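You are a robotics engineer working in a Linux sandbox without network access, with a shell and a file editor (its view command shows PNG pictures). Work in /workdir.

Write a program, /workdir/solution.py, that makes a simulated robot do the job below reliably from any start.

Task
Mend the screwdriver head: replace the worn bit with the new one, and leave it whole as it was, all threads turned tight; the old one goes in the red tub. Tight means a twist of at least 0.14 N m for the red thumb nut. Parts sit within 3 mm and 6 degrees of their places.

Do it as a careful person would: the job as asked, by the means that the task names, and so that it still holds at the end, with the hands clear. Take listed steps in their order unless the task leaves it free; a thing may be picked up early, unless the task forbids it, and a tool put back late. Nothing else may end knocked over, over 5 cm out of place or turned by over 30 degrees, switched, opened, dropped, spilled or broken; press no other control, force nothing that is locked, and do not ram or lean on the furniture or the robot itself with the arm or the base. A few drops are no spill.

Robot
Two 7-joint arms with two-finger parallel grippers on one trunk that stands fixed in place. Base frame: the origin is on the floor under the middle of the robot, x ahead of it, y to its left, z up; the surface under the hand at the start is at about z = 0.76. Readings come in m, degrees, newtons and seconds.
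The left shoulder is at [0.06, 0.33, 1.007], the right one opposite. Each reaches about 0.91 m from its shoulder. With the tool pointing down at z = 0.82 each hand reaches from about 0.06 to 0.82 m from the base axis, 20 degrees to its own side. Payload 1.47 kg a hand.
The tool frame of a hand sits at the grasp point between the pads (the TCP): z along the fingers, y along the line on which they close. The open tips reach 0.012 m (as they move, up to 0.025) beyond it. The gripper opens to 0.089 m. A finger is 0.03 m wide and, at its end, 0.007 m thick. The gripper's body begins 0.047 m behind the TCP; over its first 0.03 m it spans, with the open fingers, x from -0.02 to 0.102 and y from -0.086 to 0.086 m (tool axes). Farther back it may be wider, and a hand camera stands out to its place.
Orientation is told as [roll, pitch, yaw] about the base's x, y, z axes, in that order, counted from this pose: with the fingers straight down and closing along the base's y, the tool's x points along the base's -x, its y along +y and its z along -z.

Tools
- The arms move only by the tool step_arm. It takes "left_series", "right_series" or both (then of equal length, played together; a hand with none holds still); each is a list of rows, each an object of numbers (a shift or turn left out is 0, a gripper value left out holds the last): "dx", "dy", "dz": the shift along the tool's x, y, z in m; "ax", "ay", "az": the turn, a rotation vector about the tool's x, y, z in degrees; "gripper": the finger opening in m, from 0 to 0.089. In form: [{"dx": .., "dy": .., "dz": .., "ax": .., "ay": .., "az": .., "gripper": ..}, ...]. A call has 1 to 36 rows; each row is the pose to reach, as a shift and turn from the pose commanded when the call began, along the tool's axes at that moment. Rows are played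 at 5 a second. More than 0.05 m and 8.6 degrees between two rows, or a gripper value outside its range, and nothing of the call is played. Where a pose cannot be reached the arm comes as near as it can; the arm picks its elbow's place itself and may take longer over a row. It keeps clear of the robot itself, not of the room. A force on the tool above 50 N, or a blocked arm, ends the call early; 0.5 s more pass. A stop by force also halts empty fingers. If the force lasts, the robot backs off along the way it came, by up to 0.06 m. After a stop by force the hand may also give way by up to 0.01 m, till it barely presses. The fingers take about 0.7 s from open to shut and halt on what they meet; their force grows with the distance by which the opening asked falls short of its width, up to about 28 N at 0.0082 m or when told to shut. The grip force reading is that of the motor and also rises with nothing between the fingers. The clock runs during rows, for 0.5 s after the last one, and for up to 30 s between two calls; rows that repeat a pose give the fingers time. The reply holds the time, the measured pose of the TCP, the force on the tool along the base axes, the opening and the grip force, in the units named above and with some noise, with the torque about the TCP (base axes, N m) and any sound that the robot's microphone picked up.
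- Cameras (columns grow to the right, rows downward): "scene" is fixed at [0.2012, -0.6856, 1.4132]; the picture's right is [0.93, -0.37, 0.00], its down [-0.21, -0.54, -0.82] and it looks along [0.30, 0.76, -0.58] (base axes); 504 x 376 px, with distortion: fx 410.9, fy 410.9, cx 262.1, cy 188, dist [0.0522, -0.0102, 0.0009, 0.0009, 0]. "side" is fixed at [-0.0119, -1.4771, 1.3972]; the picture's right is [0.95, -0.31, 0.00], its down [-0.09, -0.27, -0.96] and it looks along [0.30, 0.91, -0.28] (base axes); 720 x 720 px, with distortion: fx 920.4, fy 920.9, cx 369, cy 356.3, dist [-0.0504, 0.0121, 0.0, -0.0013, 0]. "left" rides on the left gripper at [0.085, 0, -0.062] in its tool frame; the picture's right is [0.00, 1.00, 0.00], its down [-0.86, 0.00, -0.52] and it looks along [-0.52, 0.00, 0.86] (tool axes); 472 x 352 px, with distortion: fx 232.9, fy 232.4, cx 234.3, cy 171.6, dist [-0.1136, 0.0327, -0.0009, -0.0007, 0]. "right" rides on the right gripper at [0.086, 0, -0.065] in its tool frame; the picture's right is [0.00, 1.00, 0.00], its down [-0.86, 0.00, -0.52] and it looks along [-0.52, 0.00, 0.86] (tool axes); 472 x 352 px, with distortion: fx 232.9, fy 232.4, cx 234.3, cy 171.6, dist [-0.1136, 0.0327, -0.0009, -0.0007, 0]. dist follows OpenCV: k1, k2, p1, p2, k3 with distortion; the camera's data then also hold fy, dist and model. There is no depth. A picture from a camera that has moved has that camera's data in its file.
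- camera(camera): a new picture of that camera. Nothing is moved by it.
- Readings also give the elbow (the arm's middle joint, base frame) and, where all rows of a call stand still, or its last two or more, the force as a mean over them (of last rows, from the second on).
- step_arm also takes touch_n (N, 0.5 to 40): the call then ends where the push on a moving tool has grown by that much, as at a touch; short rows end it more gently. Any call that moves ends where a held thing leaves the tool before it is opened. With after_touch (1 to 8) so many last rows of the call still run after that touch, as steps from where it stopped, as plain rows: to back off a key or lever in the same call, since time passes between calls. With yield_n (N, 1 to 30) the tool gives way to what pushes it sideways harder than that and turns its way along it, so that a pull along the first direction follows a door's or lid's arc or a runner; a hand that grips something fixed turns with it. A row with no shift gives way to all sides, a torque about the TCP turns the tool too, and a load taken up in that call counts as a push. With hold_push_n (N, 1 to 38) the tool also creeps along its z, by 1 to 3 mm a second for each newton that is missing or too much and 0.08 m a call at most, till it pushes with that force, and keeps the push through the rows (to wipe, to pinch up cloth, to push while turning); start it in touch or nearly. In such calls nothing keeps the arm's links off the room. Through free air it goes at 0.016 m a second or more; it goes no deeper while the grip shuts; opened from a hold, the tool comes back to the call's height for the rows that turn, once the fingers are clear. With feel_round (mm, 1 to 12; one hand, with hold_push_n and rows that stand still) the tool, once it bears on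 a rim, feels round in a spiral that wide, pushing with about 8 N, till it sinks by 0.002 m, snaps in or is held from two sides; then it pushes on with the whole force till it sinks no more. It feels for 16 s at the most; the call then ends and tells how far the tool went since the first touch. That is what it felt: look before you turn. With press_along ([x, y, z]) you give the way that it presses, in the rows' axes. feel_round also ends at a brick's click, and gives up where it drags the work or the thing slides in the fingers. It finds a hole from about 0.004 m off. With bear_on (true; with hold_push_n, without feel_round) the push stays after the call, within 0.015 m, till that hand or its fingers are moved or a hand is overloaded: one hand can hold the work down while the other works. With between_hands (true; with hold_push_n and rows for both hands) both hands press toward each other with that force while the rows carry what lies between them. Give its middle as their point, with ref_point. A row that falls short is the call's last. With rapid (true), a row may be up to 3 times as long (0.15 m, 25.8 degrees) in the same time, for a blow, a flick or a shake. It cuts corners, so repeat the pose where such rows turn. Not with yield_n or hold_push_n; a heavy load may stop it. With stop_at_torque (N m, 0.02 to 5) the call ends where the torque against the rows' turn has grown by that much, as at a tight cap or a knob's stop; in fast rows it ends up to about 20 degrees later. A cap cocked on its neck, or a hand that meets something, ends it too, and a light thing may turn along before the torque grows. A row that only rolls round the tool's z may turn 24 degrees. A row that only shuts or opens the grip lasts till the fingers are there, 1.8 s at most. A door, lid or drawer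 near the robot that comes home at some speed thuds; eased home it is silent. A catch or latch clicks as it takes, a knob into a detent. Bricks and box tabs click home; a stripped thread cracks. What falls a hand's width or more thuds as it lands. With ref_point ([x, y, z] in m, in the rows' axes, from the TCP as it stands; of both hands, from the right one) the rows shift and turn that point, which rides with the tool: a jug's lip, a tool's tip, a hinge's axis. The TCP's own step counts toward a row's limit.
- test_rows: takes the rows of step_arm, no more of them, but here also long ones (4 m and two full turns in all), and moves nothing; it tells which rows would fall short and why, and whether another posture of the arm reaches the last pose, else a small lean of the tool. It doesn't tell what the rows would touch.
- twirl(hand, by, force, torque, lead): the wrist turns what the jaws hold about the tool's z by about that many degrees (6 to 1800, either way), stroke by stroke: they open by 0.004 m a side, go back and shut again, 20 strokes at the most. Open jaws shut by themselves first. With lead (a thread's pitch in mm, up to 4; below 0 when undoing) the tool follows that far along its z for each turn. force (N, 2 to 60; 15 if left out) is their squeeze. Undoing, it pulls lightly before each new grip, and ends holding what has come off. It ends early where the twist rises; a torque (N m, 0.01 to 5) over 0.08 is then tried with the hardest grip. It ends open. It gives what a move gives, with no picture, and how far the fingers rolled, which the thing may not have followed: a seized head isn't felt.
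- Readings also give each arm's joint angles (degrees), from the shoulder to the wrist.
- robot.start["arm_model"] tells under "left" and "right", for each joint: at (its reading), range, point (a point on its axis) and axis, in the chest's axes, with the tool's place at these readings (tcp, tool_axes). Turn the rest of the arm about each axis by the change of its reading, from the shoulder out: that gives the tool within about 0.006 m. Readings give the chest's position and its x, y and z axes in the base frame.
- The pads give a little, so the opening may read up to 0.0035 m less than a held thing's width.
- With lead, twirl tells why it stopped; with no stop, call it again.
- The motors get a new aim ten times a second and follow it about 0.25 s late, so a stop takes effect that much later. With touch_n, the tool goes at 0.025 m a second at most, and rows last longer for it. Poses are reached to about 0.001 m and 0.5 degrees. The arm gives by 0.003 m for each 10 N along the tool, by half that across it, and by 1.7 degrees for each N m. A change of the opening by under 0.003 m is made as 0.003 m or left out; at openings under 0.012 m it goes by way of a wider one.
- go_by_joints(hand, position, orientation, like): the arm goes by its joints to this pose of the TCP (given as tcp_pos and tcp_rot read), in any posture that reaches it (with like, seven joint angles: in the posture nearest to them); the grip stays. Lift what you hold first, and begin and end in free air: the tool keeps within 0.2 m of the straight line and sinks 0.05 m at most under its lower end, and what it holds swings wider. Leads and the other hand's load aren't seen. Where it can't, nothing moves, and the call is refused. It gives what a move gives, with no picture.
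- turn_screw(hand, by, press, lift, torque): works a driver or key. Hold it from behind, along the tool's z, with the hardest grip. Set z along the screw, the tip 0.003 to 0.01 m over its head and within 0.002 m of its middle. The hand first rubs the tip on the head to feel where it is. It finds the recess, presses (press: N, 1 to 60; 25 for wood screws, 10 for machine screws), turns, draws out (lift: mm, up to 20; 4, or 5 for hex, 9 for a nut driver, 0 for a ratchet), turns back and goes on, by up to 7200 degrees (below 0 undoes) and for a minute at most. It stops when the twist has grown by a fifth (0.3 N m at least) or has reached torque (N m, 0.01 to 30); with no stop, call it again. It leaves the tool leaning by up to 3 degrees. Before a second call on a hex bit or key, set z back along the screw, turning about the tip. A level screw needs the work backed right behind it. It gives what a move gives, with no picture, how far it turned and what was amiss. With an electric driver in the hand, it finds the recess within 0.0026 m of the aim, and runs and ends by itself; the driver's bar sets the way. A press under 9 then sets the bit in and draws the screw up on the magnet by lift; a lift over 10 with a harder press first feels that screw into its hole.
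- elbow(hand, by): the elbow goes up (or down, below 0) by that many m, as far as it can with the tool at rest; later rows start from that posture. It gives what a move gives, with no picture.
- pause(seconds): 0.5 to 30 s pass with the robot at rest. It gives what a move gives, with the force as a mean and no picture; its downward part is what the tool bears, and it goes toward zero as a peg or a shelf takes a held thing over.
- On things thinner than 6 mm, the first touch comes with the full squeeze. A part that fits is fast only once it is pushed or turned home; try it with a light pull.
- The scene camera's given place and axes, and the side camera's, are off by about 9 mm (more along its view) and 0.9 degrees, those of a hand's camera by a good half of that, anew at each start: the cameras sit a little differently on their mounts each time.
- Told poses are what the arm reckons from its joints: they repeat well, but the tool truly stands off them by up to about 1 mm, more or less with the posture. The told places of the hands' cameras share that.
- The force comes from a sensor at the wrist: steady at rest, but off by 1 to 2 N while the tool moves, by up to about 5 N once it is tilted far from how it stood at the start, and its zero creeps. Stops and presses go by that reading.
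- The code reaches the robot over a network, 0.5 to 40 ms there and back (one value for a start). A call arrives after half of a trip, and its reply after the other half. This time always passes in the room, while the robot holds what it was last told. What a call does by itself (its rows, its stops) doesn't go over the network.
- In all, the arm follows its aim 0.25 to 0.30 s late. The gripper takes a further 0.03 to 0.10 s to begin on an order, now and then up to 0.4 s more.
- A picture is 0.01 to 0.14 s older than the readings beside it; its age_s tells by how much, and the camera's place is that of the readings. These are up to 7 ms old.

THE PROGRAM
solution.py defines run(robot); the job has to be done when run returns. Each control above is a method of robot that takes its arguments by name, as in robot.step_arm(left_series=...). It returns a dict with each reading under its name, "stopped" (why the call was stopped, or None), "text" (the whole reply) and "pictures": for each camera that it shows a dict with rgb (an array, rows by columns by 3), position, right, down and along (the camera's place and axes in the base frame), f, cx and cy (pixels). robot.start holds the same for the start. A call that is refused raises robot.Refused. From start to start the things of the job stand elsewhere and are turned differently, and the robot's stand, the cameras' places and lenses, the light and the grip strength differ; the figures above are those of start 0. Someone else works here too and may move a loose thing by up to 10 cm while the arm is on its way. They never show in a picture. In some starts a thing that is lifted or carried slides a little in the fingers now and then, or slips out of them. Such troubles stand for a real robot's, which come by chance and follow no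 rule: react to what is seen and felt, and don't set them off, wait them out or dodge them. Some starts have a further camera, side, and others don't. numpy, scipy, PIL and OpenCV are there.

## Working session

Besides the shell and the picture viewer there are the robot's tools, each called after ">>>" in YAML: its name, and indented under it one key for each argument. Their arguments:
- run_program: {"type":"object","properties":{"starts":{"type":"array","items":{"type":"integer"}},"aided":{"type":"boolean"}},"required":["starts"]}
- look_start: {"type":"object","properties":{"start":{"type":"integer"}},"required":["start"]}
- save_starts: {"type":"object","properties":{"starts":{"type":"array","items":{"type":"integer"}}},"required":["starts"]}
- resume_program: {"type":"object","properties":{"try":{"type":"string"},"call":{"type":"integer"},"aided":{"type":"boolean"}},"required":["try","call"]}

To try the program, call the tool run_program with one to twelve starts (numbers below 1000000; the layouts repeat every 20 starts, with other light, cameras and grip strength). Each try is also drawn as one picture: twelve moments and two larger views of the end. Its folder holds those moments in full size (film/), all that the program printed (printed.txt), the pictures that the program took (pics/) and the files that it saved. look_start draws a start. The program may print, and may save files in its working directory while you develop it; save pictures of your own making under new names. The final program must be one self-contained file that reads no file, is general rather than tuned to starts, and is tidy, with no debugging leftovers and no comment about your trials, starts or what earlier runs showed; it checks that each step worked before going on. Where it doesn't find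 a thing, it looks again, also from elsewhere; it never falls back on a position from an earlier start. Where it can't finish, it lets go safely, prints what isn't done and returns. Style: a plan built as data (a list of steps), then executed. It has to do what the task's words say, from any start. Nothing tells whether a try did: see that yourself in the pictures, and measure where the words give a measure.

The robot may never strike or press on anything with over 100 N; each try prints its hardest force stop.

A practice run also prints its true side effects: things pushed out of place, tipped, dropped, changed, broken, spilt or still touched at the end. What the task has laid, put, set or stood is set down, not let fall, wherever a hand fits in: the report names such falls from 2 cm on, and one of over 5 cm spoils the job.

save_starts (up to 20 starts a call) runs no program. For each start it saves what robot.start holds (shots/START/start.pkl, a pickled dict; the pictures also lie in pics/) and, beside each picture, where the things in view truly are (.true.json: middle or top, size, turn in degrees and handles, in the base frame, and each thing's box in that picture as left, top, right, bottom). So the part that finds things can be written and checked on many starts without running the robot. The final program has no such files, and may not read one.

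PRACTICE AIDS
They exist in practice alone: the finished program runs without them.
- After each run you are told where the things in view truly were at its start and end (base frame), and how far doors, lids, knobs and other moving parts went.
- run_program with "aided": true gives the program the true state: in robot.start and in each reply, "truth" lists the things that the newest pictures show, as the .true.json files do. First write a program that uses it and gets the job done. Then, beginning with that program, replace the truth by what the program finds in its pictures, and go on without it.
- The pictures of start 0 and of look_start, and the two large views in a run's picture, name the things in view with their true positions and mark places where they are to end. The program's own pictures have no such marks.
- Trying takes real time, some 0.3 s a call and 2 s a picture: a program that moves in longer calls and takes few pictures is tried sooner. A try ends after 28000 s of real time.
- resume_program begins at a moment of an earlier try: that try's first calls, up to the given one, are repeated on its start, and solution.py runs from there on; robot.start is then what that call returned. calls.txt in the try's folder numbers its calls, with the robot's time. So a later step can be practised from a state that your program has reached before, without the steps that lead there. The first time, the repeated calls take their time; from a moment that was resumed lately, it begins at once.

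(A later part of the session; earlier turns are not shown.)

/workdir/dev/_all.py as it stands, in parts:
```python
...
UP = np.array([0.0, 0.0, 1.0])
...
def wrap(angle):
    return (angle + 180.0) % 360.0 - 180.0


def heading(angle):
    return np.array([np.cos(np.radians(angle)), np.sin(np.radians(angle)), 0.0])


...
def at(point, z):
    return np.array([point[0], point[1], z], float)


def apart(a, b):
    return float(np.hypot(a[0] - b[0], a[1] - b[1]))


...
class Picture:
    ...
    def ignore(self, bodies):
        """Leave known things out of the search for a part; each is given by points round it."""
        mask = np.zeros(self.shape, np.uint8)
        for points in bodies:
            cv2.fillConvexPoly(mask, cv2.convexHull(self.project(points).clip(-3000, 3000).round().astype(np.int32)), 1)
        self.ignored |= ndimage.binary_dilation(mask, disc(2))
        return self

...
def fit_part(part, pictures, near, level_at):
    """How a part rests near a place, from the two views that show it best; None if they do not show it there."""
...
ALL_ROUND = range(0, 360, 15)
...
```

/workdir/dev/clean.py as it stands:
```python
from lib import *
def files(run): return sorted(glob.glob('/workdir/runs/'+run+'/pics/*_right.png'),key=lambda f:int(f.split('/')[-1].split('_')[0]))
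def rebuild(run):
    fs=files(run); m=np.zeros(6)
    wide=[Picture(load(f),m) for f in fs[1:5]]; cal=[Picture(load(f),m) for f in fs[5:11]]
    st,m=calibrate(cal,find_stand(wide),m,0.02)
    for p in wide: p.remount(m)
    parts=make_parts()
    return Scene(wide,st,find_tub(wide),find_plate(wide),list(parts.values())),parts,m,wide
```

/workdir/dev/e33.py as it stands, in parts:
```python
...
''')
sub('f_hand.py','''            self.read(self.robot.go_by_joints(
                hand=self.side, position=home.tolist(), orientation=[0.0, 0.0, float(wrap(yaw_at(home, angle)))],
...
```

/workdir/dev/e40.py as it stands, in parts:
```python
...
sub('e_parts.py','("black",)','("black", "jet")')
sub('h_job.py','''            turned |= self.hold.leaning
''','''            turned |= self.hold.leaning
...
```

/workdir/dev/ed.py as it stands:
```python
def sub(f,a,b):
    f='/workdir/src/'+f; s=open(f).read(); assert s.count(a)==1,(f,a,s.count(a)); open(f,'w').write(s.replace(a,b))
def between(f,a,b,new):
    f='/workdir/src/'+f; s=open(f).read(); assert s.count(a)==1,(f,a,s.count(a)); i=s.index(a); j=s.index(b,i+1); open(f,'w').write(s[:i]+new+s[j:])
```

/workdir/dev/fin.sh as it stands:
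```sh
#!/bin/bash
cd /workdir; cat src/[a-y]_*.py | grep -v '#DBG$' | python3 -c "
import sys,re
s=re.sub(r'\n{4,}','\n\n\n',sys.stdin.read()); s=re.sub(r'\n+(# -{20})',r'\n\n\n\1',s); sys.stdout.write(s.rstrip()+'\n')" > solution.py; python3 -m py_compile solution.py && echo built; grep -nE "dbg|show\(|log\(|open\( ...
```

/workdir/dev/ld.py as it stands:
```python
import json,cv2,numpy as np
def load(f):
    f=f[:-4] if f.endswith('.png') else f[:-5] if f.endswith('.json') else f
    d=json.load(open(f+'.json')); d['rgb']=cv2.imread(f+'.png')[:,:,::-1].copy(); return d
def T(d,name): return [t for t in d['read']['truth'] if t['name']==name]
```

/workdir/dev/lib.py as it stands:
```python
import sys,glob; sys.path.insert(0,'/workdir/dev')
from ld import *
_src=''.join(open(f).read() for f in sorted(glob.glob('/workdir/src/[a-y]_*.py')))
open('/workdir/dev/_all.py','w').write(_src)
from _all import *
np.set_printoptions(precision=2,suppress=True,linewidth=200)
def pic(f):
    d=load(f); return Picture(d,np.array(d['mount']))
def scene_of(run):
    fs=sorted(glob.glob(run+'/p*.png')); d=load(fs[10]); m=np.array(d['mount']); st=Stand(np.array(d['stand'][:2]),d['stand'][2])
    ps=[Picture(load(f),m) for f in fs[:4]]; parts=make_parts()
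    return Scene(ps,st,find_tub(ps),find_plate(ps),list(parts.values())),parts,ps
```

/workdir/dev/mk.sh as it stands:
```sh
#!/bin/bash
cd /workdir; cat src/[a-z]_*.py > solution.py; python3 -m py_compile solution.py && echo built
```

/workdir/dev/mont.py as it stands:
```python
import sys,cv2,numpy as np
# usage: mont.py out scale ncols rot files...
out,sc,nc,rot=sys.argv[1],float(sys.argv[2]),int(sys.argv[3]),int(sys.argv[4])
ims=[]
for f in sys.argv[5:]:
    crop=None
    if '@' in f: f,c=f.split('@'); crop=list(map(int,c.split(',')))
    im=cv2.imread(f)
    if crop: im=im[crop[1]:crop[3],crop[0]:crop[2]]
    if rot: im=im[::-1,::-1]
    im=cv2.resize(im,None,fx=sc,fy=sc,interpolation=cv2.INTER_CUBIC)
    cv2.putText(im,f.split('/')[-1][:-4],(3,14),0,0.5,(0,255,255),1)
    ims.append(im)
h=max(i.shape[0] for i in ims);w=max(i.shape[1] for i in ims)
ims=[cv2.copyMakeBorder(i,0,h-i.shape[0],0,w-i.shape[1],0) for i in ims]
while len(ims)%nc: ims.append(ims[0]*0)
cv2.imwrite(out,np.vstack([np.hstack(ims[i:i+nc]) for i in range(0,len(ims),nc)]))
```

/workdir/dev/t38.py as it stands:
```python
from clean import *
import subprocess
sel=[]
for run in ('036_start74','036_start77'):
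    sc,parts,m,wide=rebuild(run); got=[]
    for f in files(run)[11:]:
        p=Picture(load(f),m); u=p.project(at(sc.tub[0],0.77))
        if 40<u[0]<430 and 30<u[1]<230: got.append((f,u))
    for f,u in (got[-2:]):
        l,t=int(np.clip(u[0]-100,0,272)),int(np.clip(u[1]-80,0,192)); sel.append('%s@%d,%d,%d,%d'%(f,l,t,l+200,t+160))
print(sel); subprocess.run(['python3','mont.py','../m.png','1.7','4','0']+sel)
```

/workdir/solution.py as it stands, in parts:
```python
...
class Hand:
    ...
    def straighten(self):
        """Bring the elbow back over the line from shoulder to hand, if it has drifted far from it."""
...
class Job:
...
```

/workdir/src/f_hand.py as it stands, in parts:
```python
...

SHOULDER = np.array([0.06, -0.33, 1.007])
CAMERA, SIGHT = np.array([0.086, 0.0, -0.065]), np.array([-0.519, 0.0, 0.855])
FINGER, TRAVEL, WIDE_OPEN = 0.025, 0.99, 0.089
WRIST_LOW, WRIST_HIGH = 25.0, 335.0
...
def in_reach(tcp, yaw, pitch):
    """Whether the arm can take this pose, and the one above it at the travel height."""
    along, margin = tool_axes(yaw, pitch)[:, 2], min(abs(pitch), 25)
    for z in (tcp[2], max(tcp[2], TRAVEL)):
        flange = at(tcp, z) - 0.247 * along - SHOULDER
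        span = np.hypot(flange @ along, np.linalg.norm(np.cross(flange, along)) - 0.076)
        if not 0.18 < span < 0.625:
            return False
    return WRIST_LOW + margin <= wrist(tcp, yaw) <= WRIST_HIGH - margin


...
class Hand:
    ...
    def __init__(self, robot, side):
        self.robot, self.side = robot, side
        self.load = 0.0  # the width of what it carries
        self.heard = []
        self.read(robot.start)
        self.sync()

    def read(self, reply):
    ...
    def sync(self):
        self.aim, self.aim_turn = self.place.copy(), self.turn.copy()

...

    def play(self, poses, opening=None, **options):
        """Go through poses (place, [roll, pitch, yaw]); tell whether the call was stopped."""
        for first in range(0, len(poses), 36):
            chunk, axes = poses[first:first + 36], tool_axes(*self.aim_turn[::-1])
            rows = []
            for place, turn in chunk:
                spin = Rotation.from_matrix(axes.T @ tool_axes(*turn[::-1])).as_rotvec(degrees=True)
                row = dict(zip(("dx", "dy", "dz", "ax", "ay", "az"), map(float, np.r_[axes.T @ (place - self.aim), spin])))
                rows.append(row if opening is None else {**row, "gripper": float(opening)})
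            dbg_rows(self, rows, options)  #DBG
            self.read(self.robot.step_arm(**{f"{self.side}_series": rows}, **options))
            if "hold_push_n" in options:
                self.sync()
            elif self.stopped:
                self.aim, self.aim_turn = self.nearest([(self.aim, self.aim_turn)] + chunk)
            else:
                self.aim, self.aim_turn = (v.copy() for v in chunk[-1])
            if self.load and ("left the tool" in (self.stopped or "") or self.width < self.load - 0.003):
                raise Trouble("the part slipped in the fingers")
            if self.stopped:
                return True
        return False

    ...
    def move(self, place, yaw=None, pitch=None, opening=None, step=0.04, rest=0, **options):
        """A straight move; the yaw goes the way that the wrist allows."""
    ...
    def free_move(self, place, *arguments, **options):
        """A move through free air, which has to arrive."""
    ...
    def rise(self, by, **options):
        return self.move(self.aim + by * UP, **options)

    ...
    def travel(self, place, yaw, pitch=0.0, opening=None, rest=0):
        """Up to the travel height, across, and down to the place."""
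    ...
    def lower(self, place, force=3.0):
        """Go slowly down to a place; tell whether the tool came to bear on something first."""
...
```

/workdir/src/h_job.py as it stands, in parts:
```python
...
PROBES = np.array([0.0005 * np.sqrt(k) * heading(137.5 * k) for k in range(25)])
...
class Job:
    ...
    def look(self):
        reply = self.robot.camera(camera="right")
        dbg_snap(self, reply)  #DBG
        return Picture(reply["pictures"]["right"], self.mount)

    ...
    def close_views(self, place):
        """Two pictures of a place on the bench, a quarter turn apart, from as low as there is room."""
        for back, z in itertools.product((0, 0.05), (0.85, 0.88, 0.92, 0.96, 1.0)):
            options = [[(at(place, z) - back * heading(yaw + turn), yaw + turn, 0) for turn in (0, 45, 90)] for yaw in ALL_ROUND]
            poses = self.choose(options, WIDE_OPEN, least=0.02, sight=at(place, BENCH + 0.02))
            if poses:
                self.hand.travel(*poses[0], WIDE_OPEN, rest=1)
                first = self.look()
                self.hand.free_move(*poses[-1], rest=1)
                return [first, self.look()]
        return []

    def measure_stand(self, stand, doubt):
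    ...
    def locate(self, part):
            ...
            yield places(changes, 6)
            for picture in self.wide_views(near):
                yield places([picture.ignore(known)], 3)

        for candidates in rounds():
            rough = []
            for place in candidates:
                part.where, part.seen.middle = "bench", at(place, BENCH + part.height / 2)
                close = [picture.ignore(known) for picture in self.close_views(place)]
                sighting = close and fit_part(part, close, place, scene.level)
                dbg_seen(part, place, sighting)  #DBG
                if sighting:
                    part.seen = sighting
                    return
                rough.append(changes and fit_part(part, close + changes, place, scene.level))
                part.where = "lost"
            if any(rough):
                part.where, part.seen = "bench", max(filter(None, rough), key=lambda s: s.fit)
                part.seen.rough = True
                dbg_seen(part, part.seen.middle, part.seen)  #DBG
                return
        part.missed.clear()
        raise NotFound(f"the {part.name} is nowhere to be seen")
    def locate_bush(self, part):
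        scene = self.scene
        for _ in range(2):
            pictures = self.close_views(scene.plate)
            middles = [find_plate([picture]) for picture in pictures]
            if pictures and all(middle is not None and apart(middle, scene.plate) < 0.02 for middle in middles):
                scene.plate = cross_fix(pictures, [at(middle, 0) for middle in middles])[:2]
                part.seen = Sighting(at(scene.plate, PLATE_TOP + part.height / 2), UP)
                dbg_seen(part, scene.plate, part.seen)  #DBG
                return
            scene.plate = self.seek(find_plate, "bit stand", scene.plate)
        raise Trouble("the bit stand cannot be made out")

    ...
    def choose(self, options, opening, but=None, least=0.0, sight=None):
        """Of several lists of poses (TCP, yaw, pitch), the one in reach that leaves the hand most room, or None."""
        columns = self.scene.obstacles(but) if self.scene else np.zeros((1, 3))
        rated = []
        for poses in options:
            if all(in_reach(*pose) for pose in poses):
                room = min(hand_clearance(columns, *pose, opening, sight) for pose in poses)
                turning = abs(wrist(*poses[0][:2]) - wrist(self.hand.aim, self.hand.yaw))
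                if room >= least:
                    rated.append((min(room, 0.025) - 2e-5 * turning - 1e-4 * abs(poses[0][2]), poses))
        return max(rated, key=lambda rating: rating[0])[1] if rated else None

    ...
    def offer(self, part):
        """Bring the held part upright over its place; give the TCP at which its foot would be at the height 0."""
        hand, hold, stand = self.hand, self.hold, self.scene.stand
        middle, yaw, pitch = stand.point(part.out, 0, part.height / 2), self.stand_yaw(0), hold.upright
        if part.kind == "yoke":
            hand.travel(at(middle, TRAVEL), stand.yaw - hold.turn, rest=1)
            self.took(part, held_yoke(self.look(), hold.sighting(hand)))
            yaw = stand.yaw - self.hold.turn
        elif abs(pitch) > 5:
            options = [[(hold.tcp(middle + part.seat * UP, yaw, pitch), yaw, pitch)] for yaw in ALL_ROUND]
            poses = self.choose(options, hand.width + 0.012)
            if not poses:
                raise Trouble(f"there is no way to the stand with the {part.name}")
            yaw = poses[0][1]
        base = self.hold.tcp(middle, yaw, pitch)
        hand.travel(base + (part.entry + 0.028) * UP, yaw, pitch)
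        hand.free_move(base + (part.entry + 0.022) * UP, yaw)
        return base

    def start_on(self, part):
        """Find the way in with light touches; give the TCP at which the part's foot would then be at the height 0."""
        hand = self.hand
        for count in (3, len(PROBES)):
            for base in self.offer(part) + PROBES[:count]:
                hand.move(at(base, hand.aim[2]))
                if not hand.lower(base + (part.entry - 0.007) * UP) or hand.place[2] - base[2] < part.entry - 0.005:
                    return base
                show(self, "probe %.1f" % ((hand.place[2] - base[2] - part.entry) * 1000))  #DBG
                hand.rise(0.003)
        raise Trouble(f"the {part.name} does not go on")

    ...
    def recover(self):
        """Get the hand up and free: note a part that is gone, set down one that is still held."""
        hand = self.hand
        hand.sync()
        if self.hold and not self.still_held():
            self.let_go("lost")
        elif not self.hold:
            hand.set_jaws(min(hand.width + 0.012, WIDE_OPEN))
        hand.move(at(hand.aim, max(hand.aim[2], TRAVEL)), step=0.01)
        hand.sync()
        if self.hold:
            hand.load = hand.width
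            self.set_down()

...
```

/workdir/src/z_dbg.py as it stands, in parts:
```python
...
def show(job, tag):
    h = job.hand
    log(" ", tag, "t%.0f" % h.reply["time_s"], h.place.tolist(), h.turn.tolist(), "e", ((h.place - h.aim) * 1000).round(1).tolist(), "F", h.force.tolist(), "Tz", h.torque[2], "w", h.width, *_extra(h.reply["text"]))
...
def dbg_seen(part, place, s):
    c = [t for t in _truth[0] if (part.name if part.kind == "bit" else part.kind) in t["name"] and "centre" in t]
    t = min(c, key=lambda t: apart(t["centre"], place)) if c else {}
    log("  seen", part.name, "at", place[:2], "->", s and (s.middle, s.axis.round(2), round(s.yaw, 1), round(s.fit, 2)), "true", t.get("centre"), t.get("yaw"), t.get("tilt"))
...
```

>>> resume_program:
  try: "037_start88"
  call: 394

```text
start 88: the program ran to its end; ended at 572 s after 4 calls; force stops 0; side effects: head bit is still touched; picture: runs/039_start88/film.png
truly, at the start (base frame, m): service stand middle [0.422, -0.099, 0.83], turned -46.0 degrees; new bit middle [0.435, -0.45, 0.8], turned -73.0 degrees; brass barrel middle [0.422, -0.099, 0.848], turned -46.0 degrees; nose yoke middle [0.416, -0.105, 0.897], turned -46.0 degrees; red thumb nut middle [0.394, -0.071, 0.891], turned -46.0 degrees; red thumb nut middle [0.45, -0.128, 0.891], turned -46.0 degrees; head scrap top [0.464, 0.128, 0.764], turned -91.0 degrees; red tub middle [0.464, 0.128, 0.777], turned -91.0 degrees; green bit stand middle [0.435, -0.45, 0.769], turned -73.0 degrees
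truly, at the end (base frame, m): service stand middle [0.421, -0.099, 0.83], turned -46.0 degrees; new bit middle [0.378, -0.25, 1.047], turned 167.0 degrees; return spring middle [0.354, 0.047, 0.769], turned -23.0 degrees; brass barrel middle [0.591, -0.136, 0.785], turned -70.0 degrees; nose yoke middle [0.346, -0.299, 0.784], turned -22.0 degrees; black collar middle [0.529, -0.292, 0.771], turned -70.0 degrees; red thumb nut middle [0.46, -0.255, 0.766], turned -68.0 degrees; red thumb nut middle [0.534, -0.214, 0.766], turned -138.0 degrees; worn bit middle [0.457, 0.124, 0.767], turned -178.0 degrees; head scrap top [0.464, 0.128, 0.764], turned -91.0 degrees; green bit stand middle [0.434, -0.45, 0.769], turned -73.0 degrees; tape strip middle [0.568, -0.346, 0.76], turned -93.0 degrees; round sticker middle [0.617, -0.284, 0.76], turned -22.0 degrees; screwdriver head leaflet middle [0.759, -0.208, 0.893], turned -95.0 degrees
time_s: 562.5
left_tcp_pos: [0.2193, 0.4999, 1.1802]
left_tcp_rot: [0.0, 0.0, 0.0]
left_contact_force: [0.2, 0.3, -0.9]
left_torque: [-0.04, 0.01, 0.01]
left_grip_width: 0.0887
left_grasp_force: 0.0
left_joint angles: [56.9, -70.6, -27.0, 109.8, -35.7, 132.7, -158.7]
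left_elbow: [-0.062, 0.562, 1.149]
right_tcp_pos: [0.2981, 0.1396, 0.8382]
right_tcp_rot: [-0.2, 57.6, 151.7]
right_contact_force: [0.0, 0.0, -0.2]
right_torque: [0.01, 0.02, 0.01]
right_grip_width: 0.004
right_grasp_force: 25.4
right_joint angles: [55.2, 43.4, 36.9, 97.2, -70.2, 96.3, 146.0]
right_elbow: [0.1661, -0.122, 1.191]
right hand out of reach, approached as far as the arm can: row 8 (row 8: the arm would meet the other arm; short by 0.013 m and 5.0 degrees)
right joints allow a turn about the tool's z of: [30.0, -320.0]
chest position: [0.0001, -0.0002, 1.0069]
chest axes: [[1.0, 0.0, 0.0], [0.0, 1.0, 0.0], [0.0, 0.0, 1.0]]
up
[0.2979, 0.1397, 0.8414] [-0.1, 57.5, 151.8] ['time_s: 563.3', 'right_joint angles: [55.1, 43.0, 37.0, 97.2, -70.0, 96.3, 145.7]', 'right_elbow: [0.166, -0.1229, 1.1931]', 'right hand out of reach, approached as far as the arm can: row 1 (row 1: the arm would meet the other arm; short by 0.007 m and 0.0 degrees)', "right joints allow a turn about the tool's z of: [0.0, -320.0]"]
pitch0
[0.2976, 0.1393, 0.8704] [0.0, -0.1, 152.1] ['time_s: 565.6', 'right_joint angles: [8.1, 32.4, 62.9, 110.4, -33.9, 58.4, 114.2]', 'right_elbow: [0.229, -0.259, 1.242]', "right joints allow a turn about the tool's z of: [70.0, -310.0]"]
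up
[0.2978, 0.1397, 0.9911] [-0.1, -0.1, 152.1] ['time_s: 568.8', 'right_joint angles: [2.6, 24.8, 72.1, 99.8, -24.5, 73.6, 108.2]', 'right_elbow: [0.1947, -0.2741, 1.266]', "right joints allow a turn about the tool's z of: [70.0, -310.0]"]
home
[0.3783, -0.2505, 1.0805] [-0.1, 0.0, 152.1] ['time_s: 571.6', 'right_joint angles: [-85.7, 57.3, 134.0, 122.0, -38.2, 102.0, 83.7]', 'right_elbow: [0.115, -0.5529, 1.1962]', "right joints allow a turn about the tool's z of: [120.0, -290.0]"]
```

```bash
cd /workdir; cp dev/sol_036.py solution.py
```

```text
(no output)
```

```bash
cd /workdir/dev; cat > e41.py <<'E'
from ed import *
sub('f_hand.py','''SHOULDER = np.array([0.06, -0.33, 1.007])
''','''SHOULDER = np.array([0.06, -0.33, 1.007])
POSTS = ((0.06, 0.33), (0.0, 0.0))  # the other arm's foot and the trunk
''')
sub('f_hand.py','''        flange = at(tcp, z) - 0.247 * along - SHOULDER
        span = np.hypot(flange @ along, np.linalg.norm(np.cross(flange, along)) - 0.076)
        if not 0.18 < span < 0.625:
''','''        flange = at(tcp, z) - 0.247 * along - SHOULDER
        span = np.hypot(flange @ along, np.linalg.norm(np.cross(flange, along)) - 0.076)
        if not 0.18 < span < 0.625 or any(apart(SHOULDER + flange, post) < 0.15 for post in POSTS):
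''')
sub('f_hand.py','''        self.heard = []
''','''        self.heard = []
        self.balked = []  # the poses of which it has fallen short
''')
sub('f_hand.py','''    def play(self''','''    def reaches(self, tcp, yaw, pitch):
        return in_reach(tcp, yaw, pitch) and not any(
            apart(tcp, place) < 0.03 and np.abs(wrap(turn - [0, pitch, yaw])).max() < 18 for place, turn in self.balked)

    def play(self''')
sub('f_hand.py','''            self.sync()
            raise OutOfReach''','''            self.balked.append((self.aim, self.aim_turn))
            self.sync()
            raise OutOfReach''')
sub('h_job.py','if all(in_reach(*pose) for pose in poses):','if all(self.hand.reaches(*pose) for pose in poses):')
sub('h_job.py','''        hand.move(at(hand.aim, max(hand.aim[2], TRAVEL)), step=0.01)
        hand.sync()
''','''        for pitch in (None, 0):  # straight up as far as that goes, then upright
            hand.move(at(hand.aim, max(hand.aim[2], TRAVEL)), pitch=pitch, step=0.01)
            hand.sync()
''')
sub('h_job.py','''        hand.travel(base + (part.entry + 0.028) * UP, yaw, pitch)
        hand.free_move(base + (part.entry + 0.022) * UP, yaw)
        return base
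''','''        clear = part.entry + max(part.height - part.grip + FINGER, 0.022)  # however far it may have slid
        hand.travel(base + (clear + 0.006) * UP, yaw, pitch)
        hand.free_move(base + clear * UP, yaw)
        return base

    def slide(self, part, base):
        """How far the held part has slid down in the fingers, by a touch on the rim beside its way in."""
        hand = self.hand
        beside = base + part.entry * UP + 0.004 * heading(hand.yaw + 90)
        hand.move(at(beside, hand.aim[2]))
        by = hand.place[2] - beside[2] if hand.lower(beside - 0.002 * UP) else 0.0
        show(self, "slide %.1f" % (by * 1000))  #DBG
        hand.rise(0.005)
        return by
''')
sub('h_job.py','''        for count in (3, len(PROBES)):
            for base in self.offer(part) + PROBES[:count]:
''','''        for thorough in (False, True):
            middle = self.offer(part)
            if thorough and part.kind in ("bit", "nut"):
                middle[2] += self.slide(part, middle)
            for base in middle + (PROBES if thorough else PROBES[:3]):
''')
E
python3 e41.py; cd ..; grep -h -B0 "probe" runs/0[23]*/log.txt | cut -c1-60 | awk '{print $2}' | sort -n | uniq -c | tr '\n' ' '; echo; grep -h "sunk new bit" runs/0[23]*/log.txt | awk '{print $4}' | sort -n | tr '\n' ' '; echo;  grep -h -E "sunk (first|second) nut" runs/0[23]*/log.txt | awk '{print $4}' | sort -n | uniq -c| tr -s ' \n' ' '; dev/mk.sh
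```

```text
      2 -3.1       1 -2.9       1 -2.5       1 -1.9       1 -1.7       1 -1.6       2 -1.5       1 -1.4       3 -1.3       3 -1.2       3 -1.1      12 -1.0       4 -0.9       8 -0.8       4 -0.7       2 -0.6       1 -0.5       2 -0.4       1 -0.3       1 -0.1      15        2 0.0       1 0.1       3 0.2       3 0.3       3 0.4       2 0.5       5 0.6       3 0.7       9 0.8       3 0.9       5 1.0       1 1.1       2 1.2       2 1.3       2 1.4       1 1.5       1 1.6       1 1.7       1 3.4       1 3.9 
-3.4 -2.1 -1.9 -1.5 -1.5 -1.3 -0.7 -0.6 -0.5 -0.4 -0.3 -0.3 -0.2 -0.2 -0.2 -0.2 -0.2 -0.2 -0.1 -0.1 -0.1 -0.1 -0.1 -0.1 -0.1 -0.1 -0.0 -0.0 -0.0 -0.0 0.0 0.0 0.0 0.0 0.0 0.1 0.1 0.1 0.1 0.1 0.1 0.2 0.2 0.2 0.8 1.0 1.1 1.2 1.7 6.8 
 1 -2.1 2 -1.0 2 -0.8 1 -0.7 1 -0.6 5 -0.5 2 -0.4 6 -0.3 10 -0.2 11 -0.1 1 -0.0 4 0.0 3 0.1 2 0.2 1 0.3 built
```

```bash
cd /workdir; cat src/[a-y]_*.py | grep -v '#DBG$' > solution.py; cat >> solution.py <<'E'

def run(robot):
    job=Job(robot); h=job.hand
    print(in_reach(h.place,h.turn[2],h.turn[1]))
    for pitch in (None, 0):
        h.move(at(h.aim, max(h.aim[2], TRAVEL)), pitch=pitch, step=0.01); h.sync(); print(h.place,h.turn)
    h.straighten(); print(h.place,h.turn,h.joints)
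E
```

```text
(no output)
```

>>> resume_program:
  try: "037_start88"
  call: 394

```text
start 88: the program ran to its end; ended at 571 s after 4 calls; force stops 0; side effects: head bit is still touched; picture: runs/040_start88/film.png
truly, at the start (base frame, m): service stand middle [0.422, -0.099, 0.83], turned -46.0 degrees; new bit middle [0.435, -0.45, 0.8], turned -73.0 degrees; brass barrel middle [0.422, -0.099, 0.848], turned -46.0 degrees; nose yoke middle [0.416, -0.105, 0.897], turned -46.0 degrees; red thumb nut middle [0.394, -0.071, 0.891], turned -46.0 degrees; red thumb nut middle [0.45, -0.128, 0.891], turned -46.0 degrees; head scrap top [0.464, 0.128, 0.764], turned -91.0 degrees; red tub middle [0.464, 0.128, 0.777], turned -91.0 degrees; green bit stand middle [0.435, -0.45, 0.769], turned -73.0 degrees
truly, at the end (base frame, m): service stand middle [0.421, -0.099, 0.83], turned -46.0 degrees; new bit middle [0.38, -0.249, 1.047], turned 116.0 degrees; return spring middle [0.354, 0.047, 0.769], turned -23.0 degrees; brass barrel middle [0.591, -0.136, 0.785], turned -70.0 degrees; nose yoke middle [0.346, -0.299, 0.784], turned -22.0 degrees; black collar middle [0.529, -0.292, 0.771], turned -70.0 degrees; red thumb nut middle [0.46, -0.255, 0.766], turned -68.0 degrees; red thumb nut middle [0.534, -0.214, 0.766], turned -138.0 degrees; worn bit middle [0.457, 0.124, 0.767], turned -178.0 degrees; head scrap top [0.464, 0.128, 0.764], turned -91.0 degrees; green bit stand middle [0.434, -0.45, 0.769], turned -73.0 degrees; tape strip middle [0.568, -0.346, 0.76], turned -93.0 degrees; round sticker middle [0.617, -0.284, 0.76], turned -22.0 degrees; screwdriver head leaflet middle [0.759, -0.208, 0.893], turned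 -95.0 degrees
False
[0.2979 0.1397 0.8414] [-1.000e-01  5.750e+01  1.518e+02]
[0.2985 0.1393 0.9895] [-1.000e-01 -2.000e-01  1.519e+02]
[ 0.38   -0.2495  1.0794] [-1.000e-01 -1.000e-01  1.029e+02] [ 12.9 -28.9   0.9 125.6   0.6  83.2  90.6]
```

```bash
cd /workdir; dev/mk.sh; cd dev; cat > t39.py <<'E'
from lib import *
import _all
# how many tilted poses does the post rule take away, over the front of the bench?
for x in (0.27,0.32,0.38):
  row=[]
  for y in (-0.3,-0.1,0,0.1,0.2,0.3):
    r=[]
    for posts in ((),((0.06,0.33),(0,0))):
        _all.POSTS=posts
        r.append([sum(in_reach(np.array([x,y,0.79]),yaw,p) for yaw in ALL_ROUND) for p in (0,-28,62)])
    row.append('%s>%s'%tuple(r))
  print(x,*row)
E
python3 t39.py
```

```text
built
0.27 [0, 12, 10]>[0, 12, 10] [21, 17, 10]>[21, 17, 7] [21, 17, 13]>[21, 17, 9] [21, 17, 17]>[21, 17, 10] [20, 12, 14]>[20, 9, 9] [0, 5, 12]>[0, 2, 8]
0.32 [20, 14, 10]>[20, 14, 10] [21, 17, 11]>[21, 17, 9] [20, 18, 16]>[20, 18, 13] [21, 17, 17]>[21, 17, 12] [21, 9, 14]>[21, 9, 11] [0, 4, 12]>[0, 3, 9]
0.38 [20, 18, 12]>[20, 18, 12] [20, 18, 14]>[20, 18, 14] [21, 17, 17]>[21, 17, 17] [20, 16, 16]>[20, 16, 16] [21, 8, 13]>[21, 8, 11] [0, 2, 10]>[0, 2, 8]
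```

```bash
cd /workdir/dev; sed -i "s/for run in ('036_start74','036_start77'):/for run in sys.argv[1:]:/" t38.py; python3 t38.py 037_start92; cd ..; dev/fin.sh; ls runs/037_start85/pics | grep right.png | sort -n | sed 's/_right.png//' | tr '\n' ' '; cd dev; timeout 500 python3 t37.py 036 037
```

```text
['/workdir/runs/037_start92/pics/689_right.png@147,12,347,172', '/workdir/runs/037_start92/pics/713_right.png@0,149,200,309']
built
1706 solution.py
0
000 005 007 009 012 018 021 026 030 034 038 043 105 107 121 176 189 202 214 225 234 247 256 267 277 288 302 305 308 322 343 346 356 390 392 396 398 400 402 407 411 415 419 422 426 429 431 435 438 442 444 449 451 456 458 464 466 475 477 488 490 500 517 519 529 548 550 562 565 582 584 604 679 681 700 036_start67 302:pl1.00 336:co0.94 380:sp0.88 409:ba0.86 441:yo1.00 479:fi0.87 565:fi0.87
036_start74 324:pl1.00 361:co0.94 410:sp0.89 439:ba0.87 470:yo1.00 506:fi0.84 605:fi0.87
036_start75 294:pl1.00 323:pl1.00 ('368', '370', {}) 401:co0.95 440:sp0.89 469:ba0.89 499:yo1.00 535:fi0.85 ('618', '620', {}) 659:fi0.87
036_start76 291:pl1.00 325:co0.92 366:sp0.88 395:ba0.92 427:yo1.00 461:fi0.86 545:fi0.87
036_start77 289:pl1.00 323:co0.89 368:sp0.89 397:ba0.88 426:yo1.00 459:fi0.85 545:fi0.85
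036_start78 293:pl1.00 328:co0.94 373:sp0.91 403:ba0.90 434:yo1.00 467:fi0.88 554:fi0.87
036_start79 305:pl1.00 340:co0.91 396:co0.89 425:co0.93 447:co0.92 488:sp0.91 517:ba0.83 546:yo1.00 582:fi0.84 667:fi0.84
036_start80 298:pl1.00 350:co0.93 398:sp0.92 427:ba0.90 457:yo1.00,co0.67 491:fi0.88 599:fi0.90
036_start81 290:pl1.00 325:co0.94 367:sp0.87 396:ba0.88 455:ba0.88 490:yo1.00 525:fi0.88 618:fi0.87
036_start82 312:pl1.00 349:co0.91 392:sp0.89 421:ba0.88 451:yo1.00 484:fi0.86 572:fi0.85
036_start83 365:co0.94 411:sp0.89 441:ba0.90 ('472', '474', {}) 512:yo1.00 631:fi0.85
036_start84 ('346', '348', {}) 372:pl1.00 407:co0.91 453:sp0.92 508:sp0.85 530:sp0.92 558:ba0.89 587:yo1.00 621:fi0.89 664:fi0.89 750:fi0.86
037_start85 305:pl1.00
037_start86 320:pl1.00 354:co0.94 402:sp0.89 434:ba0.90 463:yo1.00 499:fi0.86 583:fi0.87
037_start87 156:fi0.88 359:pl1.00 393:co0.93 432:sp0.89 462:ba0.89 493:yo1.00,co0.72 527:fi0.85 578:fi0.84 662:fi0.87
037_start89 294:pl1.00 329:co0.91 367:sp0.88 399:ba0.86 428:yo1.00,co0.67 462:fi0.85 558:fi0.83
037_start90 293:pl1.00 327:co0.94 370:sp0.91 400:ba0.88 432:yo1.00 464:fi0.85 548:fi0.85
037_start92 223:fi0.84 421:yo1.00 429:yo1.00 ('435', '437', {}) 442:yo1.00 ('497', '499', {}) 524:pl1.00 557:co0.93 606:sp0.90 635:ba0.89 664:yo1.00 720:yo1.00 753:fi0.86 837:fi0.87
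037_start93 316:pl1.00 350:co0.89 397:sp0.88 427:ba0.87 458:yo1.00 492:fi0.86 580:fi0.87
037_start94 297:pl1.00 331:co0.91 376:sp0.90 406:ba0.89 466:ba0.94 489:ba0.89 518:yo1.00 554:fi0.87 649:fi0.87
037_start96 296:pl1.00 330:co0.93 375:sp0.89 405:ba0.88 436:yo1.00 472:fi0.85 566:fi0.85
```

View /workdir/m.png

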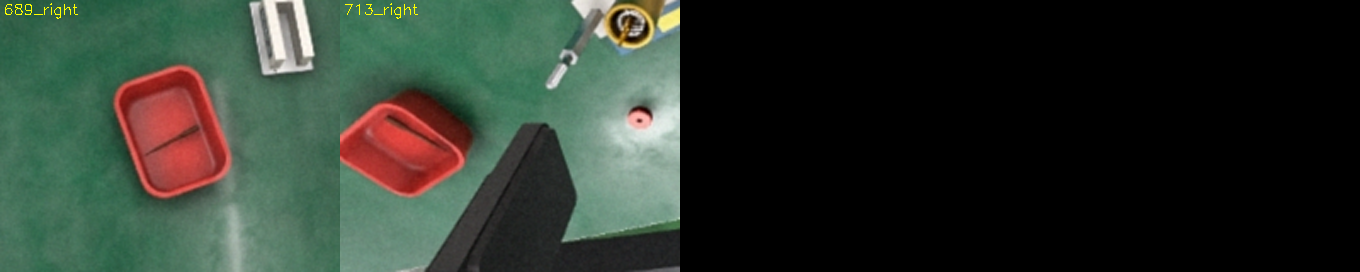

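```bash
cd /workdir/runs/037_start85/pics; python3 /workdir/dev/mont.py /workdir/m.png 0.75 4 0 {390,392,398,400,429,435,442,449,456,464,466,475,477}_right.png
```

```text
(no output)
```

View /workdir/m.png

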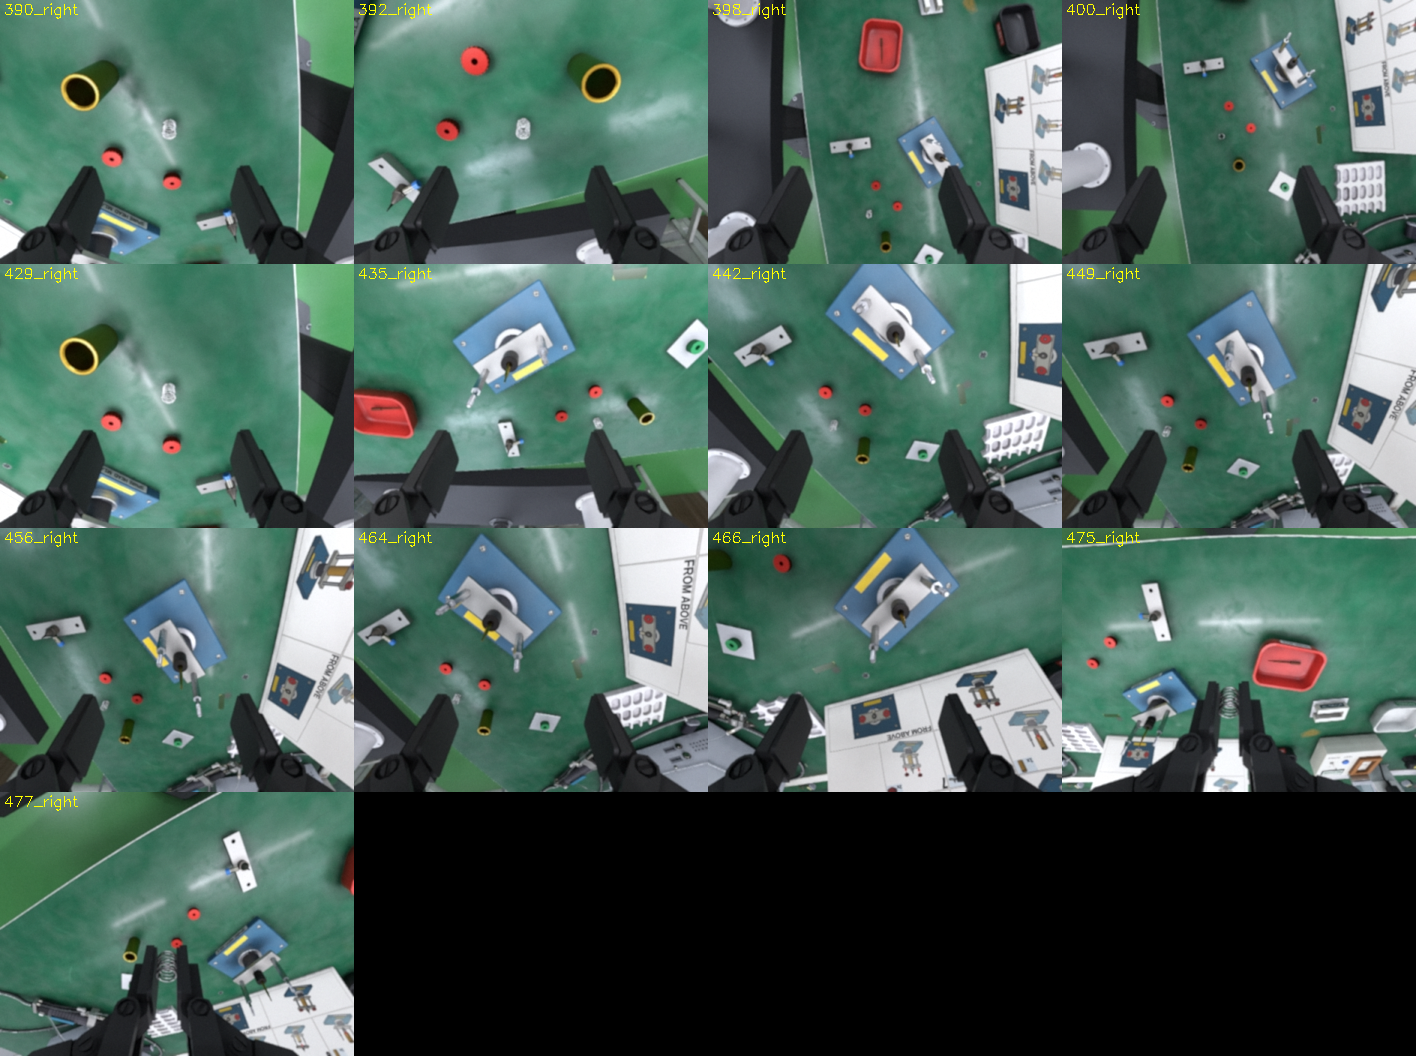

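```bash
cd /workdir/runs; python3 /workdir/dev/mont.py /workdir/m.png 0.75 4 0 036_start83/pics/{472,474}_right.png 036_start75/pics/{618,620}_right.png
```

```text
(no output)
```

View /workdir/m.png

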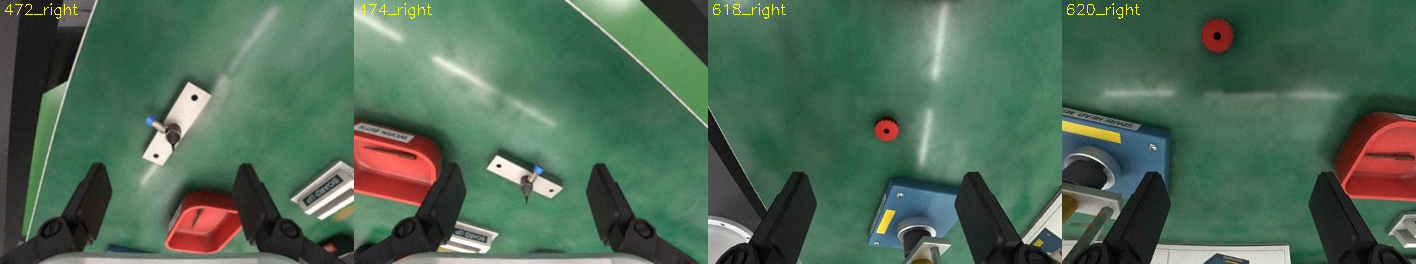

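```bash
cd /workdir/dev; cat > e42.py <<'E'
from ed import *
sub('h_job.py','"""Two pictures of a place on the bench, a quarter turn apart, from as low as there is room."""','"""Pictures of a place on the bench, from as low as there is room: two a quarter turn apart, then one from between."""')
sub('h_job.py','''                first = self.look()
                self.hand.free_move(*poses[-1], rest=1)
                return [first, self.look()]
        return []
''','''                yield self.look()
                for pose in reversed(poses[1:]):
                    self.hand.free_move(*pose, rest=1)
                    yield self.look()
                return
''')
sub('h_job.py','''                close = [picture.ignore(known) for picture in self.close_views(place)]
                sighting = close and fit_part(part, close, place, scene.level)
                dbg_seen(part, place, sighting)  #DBG
                if sighting:
                    part.seen = sighting
                    return
''','''                close = []
                for picture in self.close_views(place):
                    close.append(picture.ignore(known))
                    sighting = len(close) > 1 and fit_part(part, close, place, scene.level)
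                    if sighting:
                        dbg_seen(part, place, sighting)  #DBG
                        part.seen = sighting
                        return
''')
sub('h_job.py','pictures = self.close_views(scene.plate)','pictures = list(itertools.islice(self.close_views(scene.plate), 2))')
E
python3 e42.py; cd ..; grep -n close_views src/*.py; dev/fin.sh
```

```text
src/h_job.py:89:    def close_views(self, place):
src/h_job.py:150:                for picture in self.close_views(place):
src/h_job.py:170:            pictures = list(itertools.islice(self.close_views(scene.plate), 2))
src/z_dbg.py:17:    tag = {"changes": "again", "close_views": "close", "measure_stand": "cal", "check_stand": "check", "set_down": "spot", "offer": "held"}.get(f.f_code.co_name, "wide")
built
1709 solution.py
0
```

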